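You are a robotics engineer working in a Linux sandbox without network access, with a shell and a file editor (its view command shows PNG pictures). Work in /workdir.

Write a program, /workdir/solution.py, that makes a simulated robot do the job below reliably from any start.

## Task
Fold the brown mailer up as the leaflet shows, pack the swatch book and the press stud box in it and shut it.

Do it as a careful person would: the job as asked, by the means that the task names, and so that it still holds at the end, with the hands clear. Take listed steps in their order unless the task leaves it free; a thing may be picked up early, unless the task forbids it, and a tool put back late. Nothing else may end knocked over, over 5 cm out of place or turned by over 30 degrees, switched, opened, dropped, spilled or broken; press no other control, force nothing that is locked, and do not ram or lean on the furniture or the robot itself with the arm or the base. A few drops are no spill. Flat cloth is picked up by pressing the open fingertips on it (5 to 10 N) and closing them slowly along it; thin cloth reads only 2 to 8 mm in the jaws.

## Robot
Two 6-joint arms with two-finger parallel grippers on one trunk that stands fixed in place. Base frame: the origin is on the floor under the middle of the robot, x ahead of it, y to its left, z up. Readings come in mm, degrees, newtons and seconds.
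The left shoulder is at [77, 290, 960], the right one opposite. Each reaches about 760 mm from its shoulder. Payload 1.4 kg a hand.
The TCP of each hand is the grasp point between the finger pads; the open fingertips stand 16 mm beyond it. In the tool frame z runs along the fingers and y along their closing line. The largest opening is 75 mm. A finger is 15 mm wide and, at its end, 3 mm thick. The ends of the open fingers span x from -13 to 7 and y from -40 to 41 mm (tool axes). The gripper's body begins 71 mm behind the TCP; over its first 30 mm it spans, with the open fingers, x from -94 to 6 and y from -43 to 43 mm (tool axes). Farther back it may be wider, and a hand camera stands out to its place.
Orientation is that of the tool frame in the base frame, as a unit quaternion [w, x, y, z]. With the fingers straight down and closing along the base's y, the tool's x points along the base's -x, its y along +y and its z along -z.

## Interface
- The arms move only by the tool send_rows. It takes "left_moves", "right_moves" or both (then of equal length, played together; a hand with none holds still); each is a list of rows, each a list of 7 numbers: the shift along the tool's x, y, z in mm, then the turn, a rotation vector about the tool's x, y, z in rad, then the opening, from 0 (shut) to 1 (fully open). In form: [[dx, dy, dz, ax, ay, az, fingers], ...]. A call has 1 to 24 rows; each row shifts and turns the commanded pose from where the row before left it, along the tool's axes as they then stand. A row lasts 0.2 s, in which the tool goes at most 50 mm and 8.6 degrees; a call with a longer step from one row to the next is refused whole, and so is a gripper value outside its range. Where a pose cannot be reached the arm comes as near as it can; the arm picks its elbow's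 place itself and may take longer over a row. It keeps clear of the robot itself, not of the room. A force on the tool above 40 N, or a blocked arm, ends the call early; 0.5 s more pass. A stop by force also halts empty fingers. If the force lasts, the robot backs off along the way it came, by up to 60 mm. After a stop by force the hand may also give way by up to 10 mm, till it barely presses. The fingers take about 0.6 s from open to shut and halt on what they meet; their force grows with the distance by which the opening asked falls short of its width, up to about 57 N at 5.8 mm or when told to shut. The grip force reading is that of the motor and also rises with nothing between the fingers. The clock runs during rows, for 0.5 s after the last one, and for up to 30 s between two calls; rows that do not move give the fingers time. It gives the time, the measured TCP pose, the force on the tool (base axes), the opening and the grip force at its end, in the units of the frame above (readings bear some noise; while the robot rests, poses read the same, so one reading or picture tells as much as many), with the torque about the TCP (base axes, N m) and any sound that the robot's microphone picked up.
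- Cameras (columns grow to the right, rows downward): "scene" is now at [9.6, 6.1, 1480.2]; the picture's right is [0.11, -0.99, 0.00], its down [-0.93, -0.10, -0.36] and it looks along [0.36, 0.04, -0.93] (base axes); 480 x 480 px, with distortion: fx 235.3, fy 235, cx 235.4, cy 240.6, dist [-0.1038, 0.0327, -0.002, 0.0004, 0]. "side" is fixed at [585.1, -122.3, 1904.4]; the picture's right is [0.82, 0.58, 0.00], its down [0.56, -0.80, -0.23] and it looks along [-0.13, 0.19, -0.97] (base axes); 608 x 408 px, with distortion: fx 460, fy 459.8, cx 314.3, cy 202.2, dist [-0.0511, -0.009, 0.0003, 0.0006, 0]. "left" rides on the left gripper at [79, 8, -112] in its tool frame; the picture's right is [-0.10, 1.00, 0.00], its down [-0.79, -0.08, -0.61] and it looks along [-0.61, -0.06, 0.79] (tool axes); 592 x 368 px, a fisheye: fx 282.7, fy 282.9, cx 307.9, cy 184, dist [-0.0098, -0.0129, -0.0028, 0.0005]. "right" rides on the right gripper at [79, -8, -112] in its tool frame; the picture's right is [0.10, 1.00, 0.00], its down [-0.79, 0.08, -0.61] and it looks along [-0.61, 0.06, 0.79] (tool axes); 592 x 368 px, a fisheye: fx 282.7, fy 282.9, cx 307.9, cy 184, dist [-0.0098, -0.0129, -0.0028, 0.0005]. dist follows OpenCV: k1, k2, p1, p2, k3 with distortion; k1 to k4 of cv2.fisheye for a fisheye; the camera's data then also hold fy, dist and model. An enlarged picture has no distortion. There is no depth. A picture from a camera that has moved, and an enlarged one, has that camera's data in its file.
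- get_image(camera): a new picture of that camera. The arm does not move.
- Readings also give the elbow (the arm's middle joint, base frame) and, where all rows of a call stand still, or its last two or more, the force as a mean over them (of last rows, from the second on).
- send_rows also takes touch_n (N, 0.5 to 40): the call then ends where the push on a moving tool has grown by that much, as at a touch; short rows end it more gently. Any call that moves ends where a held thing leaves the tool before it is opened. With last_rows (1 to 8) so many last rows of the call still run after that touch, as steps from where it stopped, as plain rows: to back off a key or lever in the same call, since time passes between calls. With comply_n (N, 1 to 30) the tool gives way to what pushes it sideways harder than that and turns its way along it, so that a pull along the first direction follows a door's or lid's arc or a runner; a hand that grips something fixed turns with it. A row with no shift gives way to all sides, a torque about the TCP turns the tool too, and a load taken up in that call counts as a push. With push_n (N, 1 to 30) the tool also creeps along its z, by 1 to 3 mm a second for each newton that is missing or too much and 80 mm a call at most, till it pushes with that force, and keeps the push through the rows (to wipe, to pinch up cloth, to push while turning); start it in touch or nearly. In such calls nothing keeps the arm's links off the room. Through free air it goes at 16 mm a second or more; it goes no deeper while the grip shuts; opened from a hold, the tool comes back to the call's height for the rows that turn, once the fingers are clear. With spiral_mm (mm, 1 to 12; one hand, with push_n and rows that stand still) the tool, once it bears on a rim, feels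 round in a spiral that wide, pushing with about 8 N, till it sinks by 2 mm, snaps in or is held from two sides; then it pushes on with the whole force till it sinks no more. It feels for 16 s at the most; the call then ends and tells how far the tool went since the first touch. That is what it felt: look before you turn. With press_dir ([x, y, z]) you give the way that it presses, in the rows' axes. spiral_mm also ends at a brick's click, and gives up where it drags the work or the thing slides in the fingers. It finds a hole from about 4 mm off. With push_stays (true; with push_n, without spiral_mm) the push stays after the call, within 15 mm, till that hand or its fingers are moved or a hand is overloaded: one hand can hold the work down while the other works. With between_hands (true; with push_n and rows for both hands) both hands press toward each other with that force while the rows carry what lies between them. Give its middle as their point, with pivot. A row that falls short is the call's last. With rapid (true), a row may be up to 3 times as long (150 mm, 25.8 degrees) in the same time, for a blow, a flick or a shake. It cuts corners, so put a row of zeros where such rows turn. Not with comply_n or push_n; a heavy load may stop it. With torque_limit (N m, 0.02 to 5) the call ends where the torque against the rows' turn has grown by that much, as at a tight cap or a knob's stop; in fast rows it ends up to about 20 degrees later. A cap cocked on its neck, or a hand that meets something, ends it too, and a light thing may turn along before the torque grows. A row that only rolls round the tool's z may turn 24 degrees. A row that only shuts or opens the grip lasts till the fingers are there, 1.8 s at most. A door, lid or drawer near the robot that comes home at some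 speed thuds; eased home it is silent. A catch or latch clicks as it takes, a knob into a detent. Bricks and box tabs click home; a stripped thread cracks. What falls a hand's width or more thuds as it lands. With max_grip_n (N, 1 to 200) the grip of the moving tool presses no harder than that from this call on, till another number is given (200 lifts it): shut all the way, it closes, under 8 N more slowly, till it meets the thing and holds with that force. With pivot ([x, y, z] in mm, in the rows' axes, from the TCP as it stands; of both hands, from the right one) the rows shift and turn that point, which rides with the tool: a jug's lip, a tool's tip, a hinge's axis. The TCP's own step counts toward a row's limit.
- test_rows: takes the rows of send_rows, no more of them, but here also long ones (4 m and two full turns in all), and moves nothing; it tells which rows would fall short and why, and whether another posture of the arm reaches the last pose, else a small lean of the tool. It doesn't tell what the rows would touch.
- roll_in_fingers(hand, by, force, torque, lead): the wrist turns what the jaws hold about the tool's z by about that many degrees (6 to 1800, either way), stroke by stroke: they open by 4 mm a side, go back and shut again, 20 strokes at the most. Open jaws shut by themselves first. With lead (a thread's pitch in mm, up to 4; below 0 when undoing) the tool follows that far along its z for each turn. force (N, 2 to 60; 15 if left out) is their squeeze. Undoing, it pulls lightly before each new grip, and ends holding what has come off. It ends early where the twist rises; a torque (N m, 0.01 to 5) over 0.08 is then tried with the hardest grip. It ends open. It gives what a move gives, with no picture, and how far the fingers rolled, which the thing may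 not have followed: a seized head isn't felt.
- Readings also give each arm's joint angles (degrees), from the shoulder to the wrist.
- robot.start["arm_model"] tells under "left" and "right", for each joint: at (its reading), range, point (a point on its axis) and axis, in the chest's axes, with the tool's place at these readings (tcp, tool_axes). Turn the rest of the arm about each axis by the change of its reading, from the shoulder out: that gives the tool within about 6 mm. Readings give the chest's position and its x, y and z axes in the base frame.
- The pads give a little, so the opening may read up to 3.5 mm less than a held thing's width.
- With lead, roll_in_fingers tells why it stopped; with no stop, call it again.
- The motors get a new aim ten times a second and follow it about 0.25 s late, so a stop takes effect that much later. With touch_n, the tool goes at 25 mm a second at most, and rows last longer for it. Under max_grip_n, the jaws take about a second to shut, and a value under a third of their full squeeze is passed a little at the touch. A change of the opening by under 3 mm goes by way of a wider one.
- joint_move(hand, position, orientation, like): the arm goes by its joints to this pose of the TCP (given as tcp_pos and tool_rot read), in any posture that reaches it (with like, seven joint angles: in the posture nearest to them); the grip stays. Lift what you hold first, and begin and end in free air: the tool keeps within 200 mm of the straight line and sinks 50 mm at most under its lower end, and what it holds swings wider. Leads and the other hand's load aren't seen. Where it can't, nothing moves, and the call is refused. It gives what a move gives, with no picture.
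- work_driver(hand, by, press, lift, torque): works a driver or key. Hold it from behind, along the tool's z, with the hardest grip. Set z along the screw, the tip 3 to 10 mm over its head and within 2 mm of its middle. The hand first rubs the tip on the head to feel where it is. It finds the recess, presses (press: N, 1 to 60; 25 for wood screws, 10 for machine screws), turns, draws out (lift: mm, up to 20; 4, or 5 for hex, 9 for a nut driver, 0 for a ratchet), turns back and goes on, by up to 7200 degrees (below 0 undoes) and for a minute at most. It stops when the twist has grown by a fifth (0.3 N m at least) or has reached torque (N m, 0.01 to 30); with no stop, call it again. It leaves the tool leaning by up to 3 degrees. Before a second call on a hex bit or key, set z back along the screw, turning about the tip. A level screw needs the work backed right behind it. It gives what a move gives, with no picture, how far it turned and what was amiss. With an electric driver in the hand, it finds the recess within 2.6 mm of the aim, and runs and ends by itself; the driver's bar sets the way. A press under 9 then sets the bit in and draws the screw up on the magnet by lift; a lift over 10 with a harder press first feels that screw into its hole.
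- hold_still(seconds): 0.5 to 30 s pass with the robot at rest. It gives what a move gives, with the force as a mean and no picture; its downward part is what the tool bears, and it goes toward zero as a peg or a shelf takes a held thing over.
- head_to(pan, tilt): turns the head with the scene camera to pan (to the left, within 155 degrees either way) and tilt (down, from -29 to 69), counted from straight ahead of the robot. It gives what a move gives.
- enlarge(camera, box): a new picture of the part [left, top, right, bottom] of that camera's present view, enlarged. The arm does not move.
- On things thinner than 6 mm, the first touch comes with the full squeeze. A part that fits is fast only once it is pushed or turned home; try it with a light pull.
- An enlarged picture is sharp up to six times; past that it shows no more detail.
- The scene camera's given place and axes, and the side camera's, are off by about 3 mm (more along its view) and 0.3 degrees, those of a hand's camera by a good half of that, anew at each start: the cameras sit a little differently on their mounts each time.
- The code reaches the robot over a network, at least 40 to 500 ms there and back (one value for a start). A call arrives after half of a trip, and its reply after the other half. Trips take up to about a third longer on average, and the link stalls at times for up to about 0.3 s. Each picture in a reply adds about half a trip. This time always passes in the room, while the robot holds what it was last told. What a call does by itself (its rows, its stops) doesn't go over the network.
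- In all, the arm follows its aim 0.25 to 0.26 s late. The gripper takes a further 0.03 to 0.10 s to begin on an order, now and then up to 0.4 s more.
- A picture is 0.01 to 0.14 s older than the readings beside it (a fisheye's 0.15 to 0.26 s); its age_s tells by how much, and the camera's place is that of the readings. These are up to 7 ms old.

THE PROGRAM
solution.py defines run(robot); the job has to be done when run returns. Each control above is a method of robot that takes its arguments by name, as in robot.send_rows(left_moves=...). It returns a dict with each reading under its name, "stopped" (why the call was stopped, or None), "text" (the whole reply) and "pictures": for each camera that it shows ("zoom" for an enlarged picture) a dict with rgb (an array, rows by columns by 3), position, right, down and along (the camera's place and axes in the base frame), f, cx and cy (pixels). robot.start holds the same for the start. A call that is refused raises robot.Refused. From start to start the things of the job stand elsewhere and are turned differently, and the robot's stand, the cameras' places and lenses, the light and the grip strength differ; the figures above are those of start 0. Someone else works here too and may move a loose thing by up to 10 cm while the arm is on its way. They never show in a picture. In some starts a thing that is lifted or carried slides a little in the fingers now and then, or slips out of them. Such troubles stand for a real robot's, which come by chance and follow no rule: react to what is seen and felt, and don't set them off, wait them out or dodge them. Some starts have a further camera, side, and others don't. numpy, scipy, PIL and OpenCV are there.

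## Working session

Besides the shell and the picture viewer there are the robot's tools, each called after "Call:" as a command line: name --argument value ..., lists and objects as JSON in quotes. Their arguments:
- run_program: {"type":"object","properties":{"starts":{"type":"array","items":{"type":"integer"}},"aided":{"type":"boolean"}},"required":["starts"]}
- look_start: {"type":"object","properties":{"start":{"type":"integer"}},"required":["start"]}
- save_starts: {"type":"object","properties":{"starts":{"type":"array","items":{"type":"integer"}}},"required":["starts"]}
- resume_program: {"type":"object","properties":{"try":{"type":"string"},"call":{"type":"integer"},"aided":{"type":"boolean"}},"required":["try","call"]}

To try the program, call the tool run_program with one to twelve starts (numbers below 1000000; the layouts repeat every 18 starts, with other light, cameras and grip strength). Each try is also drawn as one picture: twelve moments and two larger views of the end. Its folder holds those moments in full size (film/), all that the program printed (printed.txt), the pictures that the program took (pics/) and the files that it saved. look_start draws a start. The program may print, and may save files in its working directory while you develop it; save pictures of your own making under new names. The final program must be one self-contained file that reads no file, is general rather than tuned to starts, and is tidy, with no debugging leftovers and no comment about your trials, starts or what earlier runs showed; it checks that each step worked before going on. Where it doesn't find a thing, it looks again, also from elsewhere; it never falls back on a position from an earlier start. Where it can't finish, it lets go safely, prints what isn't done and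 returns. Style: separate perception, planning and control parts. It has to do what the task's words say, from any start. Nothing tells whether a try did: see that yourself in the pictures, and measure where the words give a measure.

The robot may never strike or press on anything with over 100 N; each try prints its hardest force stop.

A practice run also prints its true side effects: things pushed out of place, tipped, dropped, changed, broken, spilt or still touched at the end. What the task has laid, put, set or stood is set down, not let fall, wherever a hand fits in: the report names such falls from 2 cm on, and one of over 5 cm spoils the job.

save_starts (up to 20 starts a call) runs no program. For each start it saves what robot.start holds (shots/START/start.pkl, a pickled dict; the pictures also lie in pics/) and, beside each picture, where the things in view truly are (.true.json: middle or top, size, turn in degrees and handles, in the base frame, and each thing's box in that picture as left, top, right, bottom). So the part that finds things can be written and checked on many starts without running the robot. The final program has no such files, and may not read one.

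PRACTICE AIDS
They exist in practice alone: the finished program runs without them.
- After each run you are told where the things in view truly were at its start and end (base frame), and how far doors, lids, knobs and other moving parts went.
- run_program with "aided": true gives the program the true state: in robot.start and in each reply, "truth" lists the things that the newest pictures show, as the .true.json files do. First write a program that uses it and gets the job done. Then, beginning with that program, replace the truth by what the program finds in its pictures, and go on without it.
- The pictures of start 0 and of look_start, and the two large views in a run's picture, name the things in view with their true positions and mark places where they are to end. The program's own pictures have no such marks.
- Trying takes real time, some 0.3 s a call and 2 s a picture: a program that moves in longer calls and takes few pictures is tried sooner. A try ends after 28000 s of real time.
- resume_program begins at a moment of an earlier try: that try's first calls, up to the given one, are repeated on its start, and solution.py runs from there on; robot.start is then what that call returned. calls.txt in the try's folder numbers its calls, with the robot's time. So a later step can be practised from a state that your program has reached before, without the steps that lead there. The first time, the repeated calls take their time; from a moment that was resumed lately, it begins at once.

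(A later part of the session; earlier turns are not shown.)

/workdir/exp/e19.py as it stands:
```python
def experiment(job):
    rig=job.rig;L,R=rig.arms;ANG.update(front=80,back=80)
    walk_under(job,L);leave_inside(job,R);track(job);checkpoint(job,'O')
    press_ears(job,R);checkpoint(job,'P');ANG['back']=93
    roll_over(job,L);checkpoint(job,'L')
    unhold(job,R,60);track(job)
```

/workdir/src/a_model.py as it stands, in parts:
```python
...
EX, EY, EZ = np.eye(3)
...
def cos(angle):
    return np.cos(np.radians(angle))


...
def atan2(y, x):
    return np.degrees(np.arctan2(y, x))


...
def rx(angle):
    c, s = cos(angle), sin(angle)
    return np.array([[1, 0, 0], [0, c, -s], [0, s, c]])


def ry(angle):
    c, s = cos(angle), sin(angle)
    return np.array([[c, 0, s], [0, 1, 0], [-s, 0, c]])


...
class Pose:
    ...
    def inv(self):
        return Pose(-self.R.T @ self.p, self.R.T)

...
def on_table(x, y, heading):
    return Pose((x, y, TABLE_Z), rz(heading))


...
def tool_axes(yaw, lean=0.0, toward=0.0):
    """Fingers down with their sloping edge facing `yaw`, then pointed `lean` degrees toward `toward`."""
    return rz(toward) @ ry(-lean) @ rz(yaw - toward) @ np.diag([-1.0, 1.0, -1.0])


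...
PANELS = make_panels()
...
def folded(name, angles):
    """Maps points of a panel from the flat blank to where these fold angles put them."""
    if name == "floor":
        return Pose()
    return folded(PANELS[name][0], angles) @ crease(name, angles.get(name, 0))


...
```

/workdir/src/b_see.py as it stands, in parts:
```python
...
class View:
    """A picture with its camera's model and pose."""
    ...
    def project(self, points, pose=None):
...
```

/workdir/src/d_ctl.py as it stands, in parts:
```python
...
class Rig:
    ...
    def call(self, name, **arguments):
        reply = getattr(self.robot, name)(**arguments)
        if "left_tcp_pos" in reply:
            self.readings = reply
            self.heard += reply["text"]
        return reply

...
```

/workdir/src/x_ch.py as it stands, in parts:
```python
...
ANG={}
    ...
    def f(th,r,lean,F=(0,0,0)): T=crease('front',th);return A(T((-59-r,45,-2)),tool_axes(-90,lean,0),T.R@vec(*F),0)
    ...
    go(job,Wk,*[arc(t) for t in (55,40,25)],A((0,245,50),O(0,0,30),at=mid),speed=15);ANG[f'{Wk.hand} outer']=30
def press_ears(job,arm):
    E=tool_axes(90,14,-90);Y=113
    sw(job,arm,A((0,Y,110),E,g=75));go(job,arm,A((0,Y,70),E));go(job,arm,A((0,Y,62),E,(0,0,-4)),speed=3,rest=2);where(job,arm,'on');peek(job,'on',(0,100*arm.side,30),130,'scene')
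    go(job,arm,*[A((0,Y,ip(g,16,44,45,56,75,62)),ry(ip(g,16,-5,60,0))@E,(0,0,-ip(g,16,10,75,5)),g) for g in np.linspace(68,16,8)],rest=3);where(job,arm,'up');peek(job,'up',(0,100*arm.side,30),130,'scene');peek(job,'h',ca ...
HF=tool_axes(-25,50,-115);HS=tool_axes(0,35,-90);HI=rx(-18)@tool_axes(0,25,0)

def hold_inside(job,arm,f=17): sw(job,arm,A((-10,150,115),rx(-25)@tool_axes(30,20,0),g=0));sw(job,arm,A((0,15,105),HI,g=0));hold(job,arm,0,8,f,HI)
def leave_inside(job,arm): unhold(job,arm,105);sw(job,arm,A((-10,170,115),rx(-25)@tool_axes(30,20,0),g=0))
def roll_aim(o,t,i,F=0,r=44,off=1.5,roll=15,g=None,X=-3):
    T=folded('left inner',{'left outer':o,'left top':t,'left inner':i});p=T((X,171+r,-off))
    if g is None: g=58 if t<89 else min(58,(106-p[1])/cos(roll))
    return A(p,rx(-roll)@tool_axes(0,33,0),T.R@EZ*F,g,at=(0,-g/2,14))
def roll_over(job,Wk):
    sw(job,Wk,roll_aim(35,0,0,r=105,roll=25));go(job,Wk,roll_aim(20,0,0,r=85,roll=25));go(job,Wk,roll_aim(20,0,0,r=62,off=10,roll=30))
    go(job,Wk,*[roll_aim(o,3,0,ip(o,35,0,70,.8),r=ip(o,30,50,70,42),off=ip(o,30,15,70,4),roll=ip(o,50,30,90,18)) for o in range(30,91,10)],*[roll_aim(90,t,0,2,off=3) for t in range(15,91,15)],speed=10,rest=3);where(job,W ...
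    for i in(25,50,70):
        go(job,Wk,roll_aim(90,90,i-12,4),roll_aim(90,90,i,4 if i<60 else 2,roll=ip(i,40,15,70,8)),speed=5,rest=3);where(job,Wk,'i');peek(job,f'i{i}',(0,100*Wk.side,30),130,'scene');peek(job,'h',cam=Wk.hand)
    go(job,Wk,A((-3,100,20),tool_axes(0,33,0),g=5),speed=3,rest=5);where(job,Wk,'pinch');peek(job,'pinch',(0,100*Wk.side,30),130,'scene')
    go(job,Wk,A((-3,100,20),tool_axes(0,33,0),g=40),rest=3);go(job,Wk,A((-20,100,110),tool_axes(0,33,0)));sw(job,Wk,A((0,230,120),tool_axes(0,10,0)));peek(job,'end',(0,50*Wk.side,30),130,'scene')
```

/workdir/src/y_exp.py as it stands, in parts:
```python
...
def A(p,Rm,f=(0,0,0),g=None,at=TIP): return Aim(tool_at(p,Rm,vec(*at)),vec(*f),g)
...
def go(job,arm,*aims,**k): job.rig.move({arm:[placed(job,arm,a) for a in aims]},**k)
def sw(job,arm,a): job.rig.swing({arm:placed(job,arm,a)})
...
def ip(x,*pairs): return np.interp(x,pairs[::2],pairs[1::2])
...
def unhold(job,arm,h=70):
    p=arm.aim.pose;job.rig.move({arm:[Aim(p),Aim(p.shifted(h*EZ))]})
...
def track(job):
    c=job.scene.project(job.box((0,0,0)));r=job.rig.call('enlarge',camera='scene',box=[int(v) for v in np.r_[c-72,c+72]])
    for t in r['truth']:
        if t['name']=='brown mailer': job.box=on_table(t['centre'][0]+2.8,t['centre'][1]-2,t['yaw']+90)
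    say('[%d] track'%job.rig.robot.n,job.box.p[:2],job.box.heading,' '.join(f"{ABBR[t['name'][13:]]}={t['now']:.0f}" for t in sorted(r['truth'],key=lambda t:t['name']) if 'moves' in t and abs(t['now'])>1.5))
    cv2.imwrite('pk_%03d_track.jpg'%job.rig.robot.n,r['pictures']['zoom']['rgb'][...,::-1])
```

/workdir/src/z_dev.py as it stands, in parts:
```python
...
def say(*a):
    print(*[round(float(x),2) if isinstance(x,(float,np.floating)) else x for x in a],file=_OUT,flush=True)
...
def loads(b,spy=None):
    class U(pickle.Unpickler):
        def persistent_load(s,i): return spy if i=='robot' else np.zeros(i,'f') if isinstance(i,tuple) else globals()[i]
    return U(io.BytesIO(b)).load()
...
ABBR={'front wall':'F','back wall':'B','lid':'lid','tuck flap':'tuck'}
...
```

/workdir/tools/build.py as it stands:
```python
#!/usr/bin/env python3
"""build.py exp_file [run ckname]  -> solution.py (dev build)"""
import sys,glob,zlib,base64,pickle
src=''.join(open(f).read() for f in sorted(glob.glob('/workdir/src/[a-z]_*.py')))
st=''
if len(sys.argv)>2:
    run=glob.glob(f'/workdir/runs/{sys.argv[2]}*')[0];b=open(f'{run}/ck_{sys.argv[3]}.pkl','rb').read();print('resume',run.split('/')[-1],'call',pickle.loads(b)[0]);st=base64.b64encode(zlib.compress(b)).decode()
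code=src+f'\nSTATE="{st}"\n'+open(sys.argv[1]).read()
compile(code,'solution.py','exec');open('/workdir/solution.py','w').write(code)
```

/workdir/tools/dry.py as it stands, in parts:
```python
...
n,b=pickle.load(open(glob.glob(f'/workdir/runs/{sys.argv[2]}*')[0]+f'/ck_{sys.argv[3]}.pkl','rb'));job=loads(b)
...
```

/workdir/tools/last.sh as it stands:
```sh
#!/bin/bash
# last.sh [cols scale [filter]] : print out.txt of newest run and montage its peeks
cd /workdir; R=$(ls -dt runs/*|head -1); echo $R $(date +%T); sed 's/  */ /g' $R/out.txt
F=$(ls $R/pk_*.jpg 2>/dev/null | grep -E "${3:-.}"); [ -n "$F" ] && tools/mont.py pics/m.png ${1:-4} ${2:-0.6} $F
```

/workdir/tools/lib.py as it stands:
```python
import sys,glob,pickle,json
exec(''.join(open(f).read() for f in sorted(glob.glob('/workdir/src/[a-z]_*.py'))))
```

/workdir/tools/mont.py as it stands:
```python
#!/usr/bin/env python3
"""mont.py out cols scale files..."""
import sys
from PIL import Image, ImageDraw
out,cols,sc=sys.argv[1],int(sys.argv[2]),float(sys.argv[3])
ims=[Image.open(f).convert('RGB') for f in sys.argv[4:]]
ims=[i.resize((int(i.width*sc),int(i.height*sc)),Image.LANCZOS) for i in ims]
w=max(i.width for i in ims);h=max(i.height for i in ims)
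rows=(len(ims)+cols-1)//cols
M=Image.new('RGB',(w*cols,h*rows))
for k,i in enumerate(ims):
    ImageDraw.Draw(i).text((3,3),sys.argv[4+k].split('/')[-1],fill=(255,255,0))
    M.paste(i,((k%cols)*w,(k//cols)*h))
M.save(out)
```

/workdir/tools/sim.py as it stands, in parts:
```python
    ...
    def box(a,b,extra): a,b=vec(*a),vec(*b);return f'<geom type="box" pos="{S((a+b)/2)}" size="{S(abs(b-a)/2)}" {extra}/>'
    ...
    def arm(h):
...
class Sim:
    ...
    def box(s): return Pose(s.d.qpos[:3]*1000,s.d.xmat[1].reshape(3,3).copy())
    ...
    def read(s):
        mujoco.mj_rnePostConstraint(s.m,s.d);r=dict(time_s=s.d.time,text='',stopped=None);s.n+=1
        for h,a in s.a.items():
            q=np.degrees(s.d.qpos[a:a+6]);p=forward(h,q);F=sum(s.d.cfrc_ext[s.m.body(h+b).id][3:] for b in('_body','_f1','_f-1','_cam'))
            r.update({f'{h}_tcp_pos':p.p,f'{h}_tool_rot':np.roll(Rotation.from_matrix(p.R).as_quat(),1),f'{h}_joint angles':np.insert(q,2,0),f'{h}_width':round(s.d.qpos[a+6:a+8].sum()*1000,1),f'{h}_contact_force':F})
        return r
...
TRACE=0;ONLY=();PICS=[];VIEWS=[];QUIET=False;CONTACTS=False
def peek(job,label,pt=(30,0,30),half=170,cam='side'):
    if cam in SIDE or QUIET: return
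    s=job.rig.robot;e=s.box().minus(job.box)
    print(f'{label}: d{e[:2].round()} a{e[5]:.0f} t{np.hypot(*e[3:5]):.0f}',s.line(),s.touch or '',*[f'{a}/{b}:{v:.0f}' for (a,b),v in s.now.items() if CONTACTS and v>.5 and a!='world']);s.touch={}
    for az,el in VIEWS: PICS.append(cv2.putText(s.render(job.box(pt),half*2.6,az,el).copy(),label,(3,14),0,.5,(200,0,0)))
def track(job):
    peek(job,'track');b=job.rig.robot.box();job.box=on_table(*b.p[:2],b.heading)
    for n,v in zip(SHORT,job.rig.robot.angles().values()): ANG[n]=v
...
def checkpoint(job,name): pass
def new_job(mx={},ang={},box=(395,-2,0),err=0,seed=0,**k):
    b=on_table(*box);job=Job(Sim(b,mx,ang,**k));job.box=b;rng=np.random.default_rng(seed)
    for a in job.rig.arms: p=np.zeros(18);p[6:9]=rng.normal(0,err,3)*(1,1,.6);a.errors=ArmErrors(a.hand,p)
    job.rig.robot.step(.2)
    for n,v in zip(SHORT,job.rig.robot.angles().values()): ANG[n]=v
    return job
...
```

View /workdir/pics/m.png

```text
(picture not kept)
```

```bash
cd /workdir && sed -i "s/'o':125,'t':90,'i':90/'o':121,'t':113,'i':113/; s/np.where(L==90,10,6.)/np.where(L==113,12,7.)/; s/soft=.005):/soft=.004):/" tools/sim.py && cat > /tmp/s1.py <<'E'
exec(open('/workdir/tools/sim.py').read())
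ONLY='F B Lfe Lbe Lo Lt Li'.split()
where=lambda *a:0
for mx,a in((126,62),(140,78),(140,82)):
    job=new_job(dict(F=mx,B=mx,Lfe=137,Lbe=137,Rfe=137,Rbe=137,Lo=80),dict(F=a,B=a));L,R=job.rig.arms
    hold_inside(job,R);roll_over(job,L)
E
python3 /tmp/s1.py 2>&1 | tail -22
```

```text
t90: d[ 0. -0.] a-0 t0 F=62 B=62 Lfe=108 Lbe=108 Lo=96 Lt=40 Li=52 
i25: d[ 0. -0.] a-0 t0 F=64 B=64 Lfe=110 Lbe=110 Lo=98 Lt=29 Li=71 
i50: d[ 0. -0.] a-0 t0 F=65 B=65 Lfe=89 Lbe=89 Lo=89 Lt=23 Li=106 
i70: d[ 0. -0.] a-0 t0 F=65 B=65 Lfe=89 Lbe=89 Lo=89 Lt=25 Li=119 
pinch: d[ 0. -0.] a-0 t0 F=65 B=65 Lfe=89 Lbe=89 Lo=90 Lt=39 Li=140 
end: d[-0.  0.] a0 t0 F=64 B=63 Lfe=77 Lbe=76 Lo=45 Lt=16 Li=79 
t90: d[-0. -0.] a0 t0 F=77 B=76 Lfe=98 Lbe=99 Lo=91 Lt=53 Li=45 
i25: d[-0. -0.] a0 t0 F=78 B=77 Lfe=89 Lbe=89 Lo=88 Lt=50 Li=81 
i50: d[-0. -0.] a0 t0 F=78 B=78 Lfe=89 Lbe=89 Lo=89 Lt=48 Li=101 
i70: d[0. 0.] a-0 t0 F=80 B=79 Lfe=89 Lbe=89 Lo=89 Lt=48 Li=110 
pinch: d[-2.  3.] a-0 t0 F=83 B=83 Lfe=90 Lbe=90 Lo=90 Lt=54 Li=125 
end: d[-2.  3.] a-0 t0 F=80 B=78 Lfe=77 Lbe=77 Lo=43 Lt=24 Li=73 
t90: d[-0. -0.] a0 t0 F=77 B=76 Lfe=98 Lbe=99 Lo=91 Lt=53 Li=45 
i25: d[-0. -0.] a0 t0 F=78 B=77 Lfe=89 Lbe=89 Lo=88 Lt=50 Li=82 
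i50: d[-0. -0.] a0 t0 F=78 B=78 Lfe=89 Lbe=89 Lo=89 Lt=47 Li=101 
i70: d[0. 0.] a-0 t0 F=80 B=79 Lfe=89 Lbe=89 Lo=89 Lt=48 Li=110 
pinch: d[-2.  4.] a-0 t0 F=83 B=83 Lfe=90 Lbe=90 Lo=90 Lt=54 Li=126 
end: d[-2.  4.] a-0 t0 F=80 B=78 Lfe=77 Lbe=77 Lo=43 Lt=24 Li=73 
```

```bash
cd /workdir && cat > /tmp/s2.py <<'E'
exec(open('/workdir/tools/sim.py').read())
ONLY='F B Rfe Rbe'.split()
def ear_pt(n,phi,r,e,ea): w=-1 if n=='front' else 1;k=f'left {n} ear';return folded(k,{n:phi,k:ea})((w*(59+r),100+e,1.4))
def rails(job,arm):
    E=tool_axes(90,46,-90);at=(-26,0,-4)
    def aim(u,F,dz=0):
        P=[ear_pt(n,ANG[n]+(91-ANG[n])*u,47,48,ANG[f'{arm.hand} {n} ear']) for n in('front','back')]
        return A((P[0]+P[1])/2+dz*EZ,ry(-atan2(P[1][2]-P[0][2],P[1][0]-P[0][0]))@E,(0,0,-F),min(75,P[1][0]-P[0][0]-10),at)
    sw(job,arm,aim(0,0,50));go(job,arm,aim(0,0,5));go(job,arm,aim(0,3),speed=3,rest=1)
    go(job,arm,*[aim(u,3+4*u) for u in np.linspace(0,1,7)[1:]],aim(1,11),rest=3)
def stroke(job,arm):
    E=tool_axes(0,21,0)
    sw(job,arm,A((0,108,110),E,g=40));go(job,arm,A((0,108,24),E));job.rig.call('send_rows',right_moves=[[0]*6+[40/75]],max_grip_n=10)
    go(job,arm,A((0,102,24),E,g=0),rest=6);go(job,arm,A((0,100,4),E,(0,0,-14)),speed=3,rest=3)
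for f in(rails,stroke):
  for seed,(a,b) in enumerate(((126,126),(140,140),(140,128),(128,140),(135,135),(135,135))):
    job=new_job(dict(F=a,B=b,Lfe=137,Lbe=137,Rfe=137,Rbe=137,Lo=80),err=2,seed=seed);L,R=job.rig.arms
    f(job,R);print(R.errors.params[6:9],job.box.inv()(R.tip),R.force,end=' ');peek(job,f.__name__)
E
python3 /tmp/s2.py 2>&1 | tail -22
```

```text
[ 0.2 -1.1  0.4] [  0.6 -80.   53. ] [  0.5   1.7 -13.2] rails: d[0. 0.] a0 t0 F=88 B=88 Rfe=75 Rbe=75 
[-2.6  1.8  0.5] [ -1.1 -79.7  52.8] [  0.7   1.7 -13. ] rails: d[0. 0.] a0 t0 F=88 B=91 Rfe=76 Rbe=75 
[-4.9  3.6  1.4] [ -3.7 -77.1  53. ] [  1.4  -0.2 -12.1] rails: d[1. 0.] a1 t0 F=77 B=92 Rfe=77 Rbe=77 
[-1.1 -0.9 -0.3] [ -1.7 -81.3  51.9] [  1.1   2.  -14. ] rails: d[0. 0.] a0 t0 F=90 B=88 Rfe=74 Rbe=75 
[ 1.3 -3.3 -0. ] [  1.  -80.7  52. ] [  0.4   1.8 -13.1] rails: d[-0.  0.] a-0 t0 F=90 B=88 Rfe=75 Rbe=75 
[0.8 2.3 0.1] [  0.6 -80.2  52.4] [  0.4   1.7 -12.8] rails: d[-0.  0.] a-0 t0 F=89 B=88 Rfe=75 Rbe=75 
[ 0.2 -1.1  0.4] [ -10.7 -110.1    5.4] [  1.1   1.2 -18.5] stroke: d[-5.  1.] a-3 t0 F=66 B=60 Rfe=68 Rbe=75 
[-2.6  1.8  0.5] [  6.3 -97.2   6.2] [ -0.3  -0.3 -18.5] stroke: d[-3.  3.] a-1 t1 F=92 B=79 Rfe=89 Rbe=89 
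[-4.9  3.6  1.4] [  3.1 -98.8   6.8] [  0.3   0.8 -17.6] stroke: d[-3.  0.] a-2 t0 F=80 B=69 Rfe=76 Rbe=88 
[-1.1 -0.9 -0.3] [  -6.  -103.     4.9] [  0.3   1.3 -16.3] stroke: d[ 3. -0.] a-0 t0 F=63 B=91 Rfe=65 Rbe=89 {('right4', 'tuck'): 1.0}
[ 1.3 -3.3 -0. ] [   2.8 -102.7    5.4] [ -0.1   1.  -15.7] stroke: d[-9.  1.] a-1 t0 F=92 B=70 Rfe=91 Rbe=72 
[0.8 2.3 0.1] [   2.9 -102.3    5.6] [  0.3   0.9 -18.1] stroke: d[-16.  -1.] a1 t0 F=91 B=69 Rfe=88 Rbe=66 
```

```bash
cd /workdir && python3 - <<'E'
s=open('src/x_ch.py').read()
a=s.index("def press_ears");b=s.index("HF=tool_axes")
s=s[:a]+'''def ear_pt(n,phi,r,e,ea): w=-1 if n=='front' else 1;k=f'left {n} ear';return folded(k,{n:phi,k:ea})((w*(59+r),100+e,1.4))
def press_ears(job,arm):
    E=tool_axes(90,46,-90);at=(-26,0,-4)
    def aim(u,F,dz=0):
        P=[ear_pt(n,ANG[n]+(91-ANG[n])*u,ip(u,0,52,1,47),ip(u,0,39,1,48),ANG[f'{arm.hand} {n} ear']) for n in('front','back')]
        return A((P[0]+P[1])/2+dz*EZ,ry(-atan2(P[1][2]-P[0][2],P[1][0]-P[0][0]))@E,(0,0,-F),min(75,P[1][0]-P[0][0]-10),at)
    sw(job,arm,aim(0,0,50));go(job,arm,aim(0,0,5));go(job,arm,aim(0,3),speed=3,rest=1);where(job,arm,'on');peek(job,'on',(0,100*arm.side,30),130,'scene')
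    go(job,arm,*[aim(u,3+4*u) for u in np.linspace(0,1,9)[1:]],aim(1,11),rest=3);where(job,arm,'up');peek(job,'up',(0,0,30),170,'scene');peek(job,'h',cam=arm.hand)
'''+s[b:]
open('src/x_ch.py','w').write(s)
s=open('src/y_exp.py').read()
s=s.replace("    say('[%d] track'","        if 'moves' in t: ANG[LONG[ABBR[t['name'][13:]]]]=t['now']\n    say('[%d] track'")
s+='''LONG={(n[0].upper()+''.join(w[0] for w in n.split()[1:]) if ' ' in n else {'front':'F','back':'B'}.get(n,n)):n for n in PANELS if n!='floor'}
'''
open('src/y_exp.py','w').write(s)
open('exp/e19.py','w').write('''def experiment(job):
    rig=job.rig;L,R=rig.arms;ANG.update(front=61,back=64);track(job)
    press_ears(job,R);checkpoint(job,'P');ANG['back']=92
    roll_over(job,L);checkpoint(job,'L')
    unhold(job,R,60);track(job)
''')
E
cat > /tmp/s2.py <<'E'
exec(open('/workdir/tools/sim.py').read());exec(open('/workdir/exp/e19.py').read())
job=new_job(dict(F=126,B=126,Lfe=137,Lbe=137,Rfe=137,Rbe=137,Lo=64),dict(F=61,B=64));CONTACTS=True
experiment(job)
E
python3 /tmp/s2.py 2>&1 | tail -22; tools/dry.py exp/e19.py 028 O 2>&1| grep -E "margin|dry|Err"
```

```text
track: d[-0.  0.] a0 t0 F=61 B=63 Lfe=77 Lbe=77 Lo=27 Rfe=77 Rbe=77 
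    r on tip [ -2.2 -77.2  69.4] err [-1.2 -1.  -0.6] F [ 0.9  0.5 -3.4] w 75.0
on: d[0. 0.] a0 t0 F=61 B=62 Lfe=77 Lbe=77 Lo=27 Rfe=77 Rbe=78  Rbe/right_f1:3
    r up tip [ -1.  -81.8  51.3] err [-1.  -3.6 -1.2] F [  0.9   2.4 -13.8] w 12.4
up: d[0. 0.] a0 t1 F=89 B=88 Lfe=78 Lbe=77 Lo=15 Rfe=69 Rbe=70  Lfe/Lo:3 Rfe/right_f-1:9 Rbe/right_f1:7
    l t90 tip [-0.2 84.1 57.4] err [ 1.7  5.2 -0.7] F [ 0.  -1.2 -2.4] w 55.3
t90: d[-2.  2.] a-2 t0 F=84 B=85 Lfe=90 Lbe=90 Lo=90 Lt=77 Li=19 Rfe=55 Rbe=63  Lfe/Lt:3 Rfe/right_f-1:6 Lbe/Lt:1 Rbe/right_f1:5 Li/left_f-1:2
    l i tip [-3.3 88.7 33.5] err [-1.4  8.4 -4.6] F [-0.5  0.7 -2.4] w 52.4
i25: d[-2.  2.] a-2 t0 F=84 B=85 Lfe=89 Lbe=89 Lo=88 Lt=84 Li=45 Rfe=51 Rbe=60  Lfe/Lt:3 Rfe/right_f-1:2 Lbe/Lt:1 Rbe/right_f1:1 Li/left_f-1:2
    l i tip [ -5.7 100.2  17.7] err [-3.8 14.5 -6.8] F [-0.2  1.2 -1.7] w 41.0
i50: d[-6. 13.] a-4 t0 F=84 B=84 Lfe=89 Lbe=89 Lo=88 Lt=82 Li=65 Rfe=58 Rbe=65  Lfe/Lo:1 Lfe/Lt:1 Lfe/Li:1 Lbe/Lo:1 Lbe/Lt:1 Lbe/Li:1 Li/left_f-1:2
    l i tip [ -6.4 107.2  12.3] err [-4.4 15.  -6.3] F [ 0.  -0.1 -0.5] w 27.7
i70: d[-6. 14.] a-4 t0 F=84 B=84 Lfe=89 Lbe=89 Lo=89 Lt=82 Li=80 Rfe=58 Rbe=65  Lfe/Lo:1 Lfe/Lt:3 Lfe/Li:1 Rfe/right_f-1:1 Lbe/Lo:1 Lbe/Lt:3 Lbe/Li:2 Lo/left_f1:2 Li/left_f-1:2 Ro/right_f1:1
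    l pinch tip [-10.1 111.1  17.5] err [-7.1 11.1 -2.5] F [ 1.5 -5.9 -3.2] w 8.5
pinch: d[-6. 10.] a-1 t2 F=83 B=83 Lfe=90 Lbe=90 Lo=90 Lt=62 Li=118 Rfe=58 Rbe=68 Ro=2  Lfe/Lo:1 Lfe/Lt:6 Lfe/Li:7 Rfe/right_f-1:3 Lbe/Lo:1 Lbe/Lt:8 Lbe/Li:8 Rbe/right_f1:3 Lo/left_f1:46 Li/left_f-1:40 Ro/right_f1:3
end: d[-12.  10.] a-1 t0 F=66 B=57 Lfe=77 Lbe=77 Lo=38 Lt=39 Li=61 Rfe=71 Rbe=71  Ro/right_f1:1
track: d[-12.  10.] a-1 t0 F=66 B=57 Lfe=77 Lbe=77 Lo=38 Lt=39 Li=61 Rfe=71 Rbe=71 
  File "/workdir/tools/dry.py", line 47, in <module>
    experiment(job);print('dry ok, time',round(job.rig.T))
KeyError: 'right front ear'
```

```bash
cd /workdir && python3 - <<'E'
s=open('src/x_ch.py').read()
a=s.index("def roll_aim")
s=s[:a]+'''def roll_aim(o,t,i,F=(0,0,0),r=44,off=1.5,roll=15,g=None,X=-3):
    T=folded('left inner',{'left outer':o,'left top':t,'left inner':i});p=T((X,171+r,-off))
    if g is None: g=56 if t<89 else min(56,(105.5-p[1])/cos(roll))
    return A(p,rx(-roll)@tool_axes(0,33,0),F,g,at=(0,-g/2,14))
def roll_over(job,Wk):
    E=tool_axes(0,33,0);P=(0,100*Wk.side,30)
    sw(job,Wk,roll_aim(30,0,0,r=105,roll=15));go(job,Wk,roll_aim(10,0,0,r=80,roll=15));go(job,Wk,roll_aim(12,0,0,r=62,off=5,roll=15))
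    go(job,Wk,*[roll_aim(o,3,0,rx(o)@EZ*ip(o,35,0,70,.8),r=ip(o,30,50,70,42),off=ip(o,30,15,70,4),roll=ip(o,50,30,90,18)) for o in range(30,91,10)],*[roll_aim(90,t,0,rx(90+t)@EZ*2.2,off=3,r=ip(t,0,44,90,38)) for t in range(15,91,15)],speed=10,rest=3);where(job,Wk,'t90');peek(job,'t90',P,130,'scene')
    go(job,Wk,*[roll_aim(90,90,i,(0,0,-3),r=ip(i,40,36,70,42,90,46),off=0,roll=ip(i,30,15,80,0)) for i in range(10,71,10)],speed=5,rest=3);where(job,Wk,'i');peek(job,'i70',P,130,'scene');peek(job,'h',cam=Wk.hand)
    go(job,Wk,roll_aim(90,90,80,(0,0,-3),r=44,off=0,roll=0),roll_aim(90,90,88,(0,0,-5),r=46,off=0,roll=0),A((-3,100,15),E,(0,0,-8),g=7),speed=2,rest=5);where(job,Wk,'pinch');peek(job,'pinch',P,130,'scene')
    go(job,Wk,A((-3,100,20),E),A((-3,100,20),E,g=40),rest=3);go(job,Wk,A((-20,100,110),E));sw(job,Wk,A((0,230,120),tool_axes(0,10,0)));peek(job,'end',(0,50*Wk.side,30),130,'scene')
'''
s=s.replace("ANG[f'{arm.hand} {n} ear']) for n in","ip(u,0,ANG.get(f'{arm.hand} {n} ear',75),1,88)) for n in").replace("(0,0,-F),min(75","(0,-1.5*u,-F),min(75")
open('src/x_ch.py','w').write(s)
E
python3 /tmp/s2.py 2>&1 | tail -22
```

```text
track: d[-0.  0.] a0 t0 F=61 B=63 Lfe=77 Lbe=77 Lo=27 Rfe=77 Rbe=77 
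    r on tip [ -2.2 -77.2  69.4] err [-1.2 -1.  -0.6] F [ 0.9  0.5 -3.4] w 75.0
on: d[0. 0.] a0 t0 F=61 B=62 Lfe=77 Lbe=77 Lo=27 Rfe=77 Rbe=78  Rbe/right_f1:3
    r up tip [ -0.8 -69.2  53.1] err [-0.8  0.1  0.7] F [  0.4   0.7 -12.6] w 10.1
up: d[0. 0.] a-0 t0 F=89 B=86 Lfe=78 Lbe=77 Lo=16 Rfe=87 Rbe=84  Lfe/Lo:2 Rfe/right_f-1:8 Rbe/right_f1:6
    l t90 tip [-0.3 84.5 59.2] err [1.6 2.9 0.2] F [-0.1 -0.5 -2.3] w 48.6
t90: d[-0.  0.] a0 t0 F=91 B=90 Lfe=90 Lbe=90 Lo=90 Lt=79 Li=16 Rfe=84 Rbe=81  Rfe/right_f-1:7 Rbe/right_f1:8 Li/left_f-1:2
    l i tip [ 0.6 94.  23. ] err [2.5 0.9 1.8] F [-0.4 -0.1 -3.3] w 24.9
i70: d[-0.  0.] a0 t0 F=91 B=90 Lfe=90 Lbe=90 Lo=89 Lt=96 Li=64 Rfe=83 Rbe=80  F/Lt:1 Lfe/Lt:2 Rfe/right_f-1:8 Lbe/Lt:2 Rbe/right_f1:7 Lo/left_f1:2 Li/left_f-1:3
    l pinch tip [ 0.4 99.9 20. ] err [ 3.4 -0.1  5. ] F [-0.9 -0.2 -7.3] w 9.2
pinch: d[-0.  0.] a0 t0 F=91 B=91 Lfe=90 Lbe=90 Lo=90 Lt=83 Li=97 Rfe=82 Rbe=79  F/Lt:1 Rfe/right_f-1:8 Rbe/right_f1:7 Lo/left_f1:27 Li/left_f-1:27
end: d[-0.  0.] a0 t0 F=91 B=91 Lfe=90 Lbe=90 Lo=89 Lt=82 Li=97 Rfe=80 Rbe=78  floor/Li:1 F/Lt:1 Lfe/Li:1 Rfe/right_f-1:7 B/Lt:1 Lbe/Li:1 Rbe/right_f1:7
track: d[-0.  0.] a0 t0 F=85 B=85 Lfe=89 Lbe=89 Lo=89 Lt=81 Li=98 Rfe=77 Rbe=77  floor/Li:1 Lfe/Lt:2 Lfe/Li:1 Lbe/Lt:2 Lbe/Li:1
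```

```bash
cd /workdir && tools/dry.py exp/e19.py 028 O 2>&1| grep -E "margin|dry|Err"; tools/build.py exp/e19.py 028 O
```

```text
dry ok, time 41
resume 028_start13 call 162
```

Call:
resume_program --try "028_start13" --call 162 --aided true

```text
start 13: the program ran to its end; ended at 389 s after 25 calls; force stops 0; side effects: none; picture: runs/029_start13/film.png
truly, at the start (base frame, mm): brown mailer middle [373.0, 2.0, 741.0], turned -81.0 degrees; swatch book middle [355.0, 390.0, 748.0], turned 65.0 degrees; brown mailer inside top [377.0, 2.0, 743.0], turned -81.0 degrees; press stud box middle [308.0, -296.0, 749.0], turned 6.0 degrees; brown mailer left wall top middle [347.0, 168.0, 741.0], turned to 0.0 degrees (shut 90.0, open 0.0); brown mailer left inner wall middle [342.0, 200.0, 741.0], turned to 0.0 degrees (shut 90.0, open 0.0); brown mailer left outer wall middle [353.0, 134.0, 741.0], turned to -0.0 degrees (shut 90.0, open 0.0); brown mailer left back ear middle [441.0, 140.0, 741.0], turned to 0.0 degrees (shut 90.0, open 0.0); brown mailer left front ear middle [267.0, 113.0, 741.0], turned to -0.0 degrees (shut 90.0, open 0.0); brown mailer right front ear middle [305.0, -136.0, 741.0], turned to -0.0 degrees (shut 90.0, open 0.0); brown mailer right outer wall middle [394.0, -131.0, 741.0], turned to -0.0 degrees (shut 90.0, open 0.0); brown mailer right wall top middle [399.0, -164.0, 741.0], turned to 0.0 degrees (shut 90.0, open 0.0); brown mailer front wall middle [285.0, -12.0, 741.0], turned to 0.0 degrees (shut 90.0, open 0.0); brown mailer left lid wing middle [532.0, 142.0, 741.0], turned to 0.0 degrees (shut 90.0, open 0.0); brown mailer right inner wall middle [404.0, -197.0, 741.0], turned to 0.0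 degrees (shut 90.0, open 0.0); brown mailer back wall middle [462.0, 15.0, 741.0], turned to -0.0 degrees (shut 90.0, open 0.0)
truly, at the end (base frame, mm): brown mailer middle [390.0, 6.0, 741.0], turned -86.0 degrees; swatch book middle [356.0, 390.0, 748.0], turned 65.0 degrees; brown mailer inside top [394.0, 6.0, 743.0], turned -86.0 degrees; press stud box middle [308.0, -296.0, 749.0], turned 6.0 degrees; brown mailer right lid wing middle [495.0, -101.0, 855.0], turned to 1.0 degrees (shut 90.0, open 0.0); brown mailer right back ear middle [444.0, -101.0, 777.0], turned to 65.9 degrees (shut 90.0, open 0.0); brown mailer right front ear middle [352.0, -105.0, 778.0], turned to 72.0 degrees (shut 90.0, open 0.0); brown mailer left wall top middle [379.0, 147.0, 793.0], turned to 32.6 degrees (shut 90.0, open 0.0); brown mailer left inner wall middle [381.0, 121.0, 809.0], turned to 69.3 degrees (shut 90.0, open 0.0); brown mailer right outer wall middle [400.0, -128.0, 742.0], turned to 0.7 degrees (shut 90.0, open 0.0); brown mailer lid middle [487.0, 13.0, 854.0], turned to 2.1 degrees (shut 90.0, open 0.0); brown mailer left lid wing middle [478.0, 128.0, 855.0], turned to 1.0 degrees (shut 90.0, open 0.0); brown mailer right wall top middle [402.0, -161.0, 742.0], turned to 1.0 degrees (shut 90.0, open 0.0); brown mailer back wall middle [459.0, 11.0, 770.0], turned to 70.2 degrees (shut 90.0, open 0.0); brown mailer left outer wall middle [380.0, 128.0, 765.0], turned to 51.3 degrees (shut 90.0, open 0.0); brown mailer front wall middle [320.0, 1.0, 770.0], turned to 68.7 degrees (shut 90.0, open 0.0)
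truly, parts that move: brown mailer left wall top turns from 90 (shut) to 0 (open) degrees: 0 at the start, -0.5 to 64.7 on the way, 32.6 at the end; brown mailer left inner wall turns from 90 (shut) to 0 (open) degrees: 0 at the start, 0 to 123 on the way, 69.3 at the end; brown mailer left outer wall turns from 90 (shut) to 0 (open) degrees: -0 at the start, -0 to 90.5 on the way, 51.3 at the end; brown mailer left back ear turns from 90 (shut) to 0 (open) degrees: 0 at the start, 0 to 98.3 on the way, 88.7 at the end; brown mailer left front ear turns from 90 (shut) to 0 (open) degrees: -0 at the start, -0 to 90 on the way, 89.4 at the end; brown mailer right front ear turns from 90 (shut) to 0 (open) degrees: -0 at the start, -0 to 77.4 on the way, 72 at the end; brown mailer right outer wall turns from 90 (shut) to 0 (open) degrees: -0 at the start, -0 to 1 on the way, 0.7 at the end; brown mailer right wall top turns from 90 (shut) to 0 (open) degrees: 0 at the start, 0 to 1.2 on the way, 1 at the end
```

```bash
cd /workdir && tools/last.sh 4 0.6
```

```text
runs/029_start13 18:09:31
[163] track [398.8 -4. ] 3.0 Lbe=73 Lfe=75 Lo=30 Rbe=74 Rfe=74
 r on tip [ -1.5 -80.9 68.7] err [ 0.2 -2.3 -1. ] F [ 0.7 0.8 -5.6] w 74.8
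[167] on box d[-3. 2. 1.] a0 t0 B=64 F=62 Li=1 Lo=30 Lt=1 Rbe=74 Rfe=73 Ri=1 Rt=1 Rw=1 lid=4
 r up tip [ 3.2 -72.7 51.9] err [ 3.2 -3.4 -0.5] F [ 0.9 3. -15.2] w 9.2
[169] up box d[-8. 6. 1.] a1 t0 B=77 F=88 Li=1 Lo=24 Lt=1 Rbe=75 Rfe=77 Ri=1 Rt=1 Rw=1 lid=2
[170] h box d[-8. 6. 1.] a1 t0 B=77 F=88 Li=1 Lo=24 Lt=1 Rbe=75 Rfe=77 Ri=1 Rt=1 Rw=1 lid=2
== CK P call 170 t 354.0
 l t90 tip [-2. 88.4 59.5] err [-0. 6.7 0.5] F [ 0.5 -1.7 -3.5] w 48.8
[176] t90 box d[-8. 7. 1.] a1 t0 F=89 Lbe=98 Lfe=90 Li=32 Lo=90 Lt=65 Lw=1 Rbe=74 Rfe=76 Rt=1 Rw=1
 l i tip [-1.8 99.1 34.1] err [ 0.1 6. 12.9] F [ 5.4 -4.3 -13.5] w 25.8
[178] i70 box d[-8. 7. 1.] a1 t0 B=78 F=90 Lbe=89 Lfe=90 Li=108 Lo=89 Lt=45 Rbe=72 Rfe=74 Rt=1 Rw=1
[179] h box d[-8. 7. 1.] a1 t0 B=78 F=90 Lbe=89 Lfe=90 Li=109 Lo=89 Lt=45 Rbe=72 Rfe=74 Rt=1 Rw=1
 l pinch tip [ -0.2 105.4 31.3] err [ 2.8 5.4 16.3] F [ 3.8 -3.2 -17.3] w 9.6
[181] pinch box d[-8. 7. 1.] a1 t0 F=91 Lbe=90 Lfe=90 Li=123 Lo=90 Lt=54 Lw=1 Rbe=67 Rfe=70 Rt=1 Rw=1
[185] end box d[-8. 10. 3.] a1 t1 B=77 F=92 Lo=86 Lt=42 Lw=1 Rbe=65 Rfe=69 Ri=1 Rt=1 Rw=1 lid=2
== CK L call 185 t 385.7
[187] track [392.8 4. ] 4.0 B=70 F=69 Li=69 Lo=51 Lt=33 lid=2 Rbe=66 Rfe=72
```

View /workdir/pics/m.png

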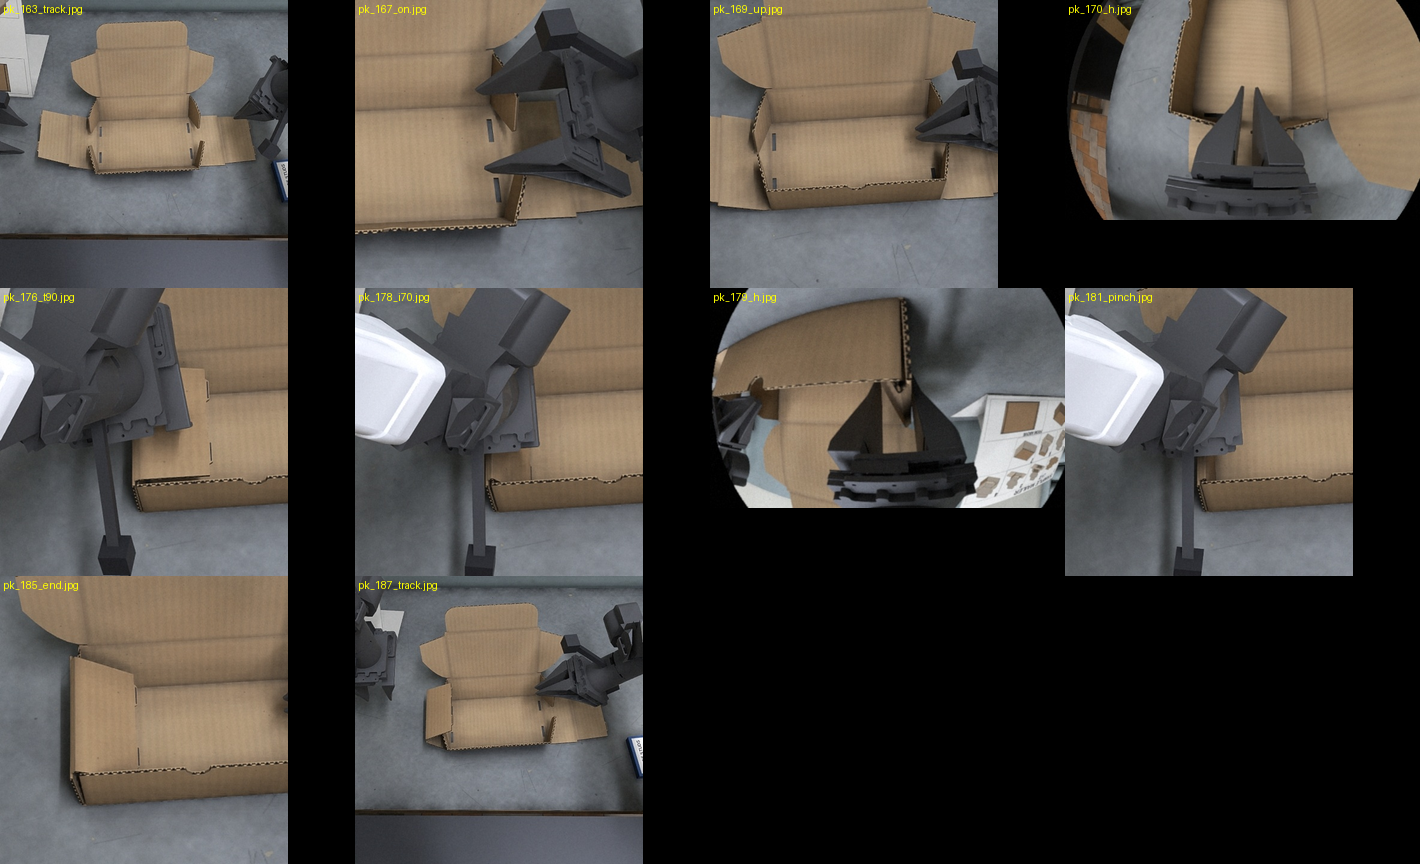

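```bash
cd /workdir
cat > tools/ov.py <<'E'
"""helpers to load a run's pictures with arm state and truth"""
exec(open('/workdir/tools/lib.py').read())
def load_run(pre,ck=None):
    d=glob.glob(f'/workdir/runs/{pre}*')[0];log=pickle.load(open(d+'/log.pkl','rb'))
    f=f'{d}/ck_{ck}.pkl' if ck else sorted(glob.glob(d+'/ck_*.pkl'))[0];job=loads(pickle.load(open(f,'rb'))[1]);out={};rd=None;ang={};box=None
    for n,name,k,r in log:
        if 'left_tcp_pos' in r: rd=r
        for t in r.get('truth') or []:
            if 'moves' in t: ang[LONG[ABBR[t['name'][13:]]]]=t['now']
            if t['name']=='brown mailer': box=on_table(t['centre'][0]+2.8,t['centre'][1]-2,t['yaw']+90)
        F=glob.glob(d+'/pk_%03d_*'%n)
        if F:
            cam,p=list(r['pictures'].items())[0];p=dict(p,rgb=cv2.imread(F[0])[...,::-1]);job.rig.readings=rd or job.rig.readings
            hands={a.hand:(a.pose,a.width) for a in job.rig.arms}
            pose=job.scene.pose if cam=='zoom' else hands[cam][0]@getattr(job,cam).errors.camera
            if k['camera']!='side': out[n]=dict(view=View(p,pose),hands=hands,ang=dict(ang),box=box,cam=cam)
    return job,out
def draw(im,view,P,c,k=2,closed=True):
    P=np.array(P,float);Q=np.roll(P,-1,0)
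    for a,b in list(zip(P,Q))[:len(P)-(not closed)]: cv2.polylines(im,[np.int32((view.project(np.linspace(a,b,8))*k+(k-1)/2)*16)],False,c,1,cv2.LINE_AA,4)
def overlay(view,box,ang,hands={},k=2):
    im=cv2.resize(view.rgb.astype(np.uint8)[...,::-1],None,fx=k,fy=k,interpolation=cv2.INTER_CUBIC)
    for n,(_,_,_,poly) in PANELS.items(): draw(im,view,(box@folded(n,ang))(np.c_[poly,0*poly[:,0]+1.45]),(0,255,0),k)
    for p,g in hands.values():
        for s in(1,-1): draw(im,view,p([(6,s*g/2,-55),(6,s*g/2,16),(-6,s*g/2,16),(-80,s*g/2,-55)]),(0,0,255),k,False)
    return im
E
cat > /tmp/o1.py <<'E'
exec(open('/workdir/tools/ov.py').read())
job,D=load_run('029')
I=[overlay(*[D[n][k] for k in('view','box','ang','hands')]) for n in(167,169,170)]
cv2.imwrite('/workdir/pics/m.png',np.hstack([I[0][200:800,350:800],cv2.resize(I[1][300:700,560:860],None,fx=1.5,fy=1.5),I[2][60:660,330:900]]))
E
python3 /tmp/o1.py
```

```text
(no output)
```

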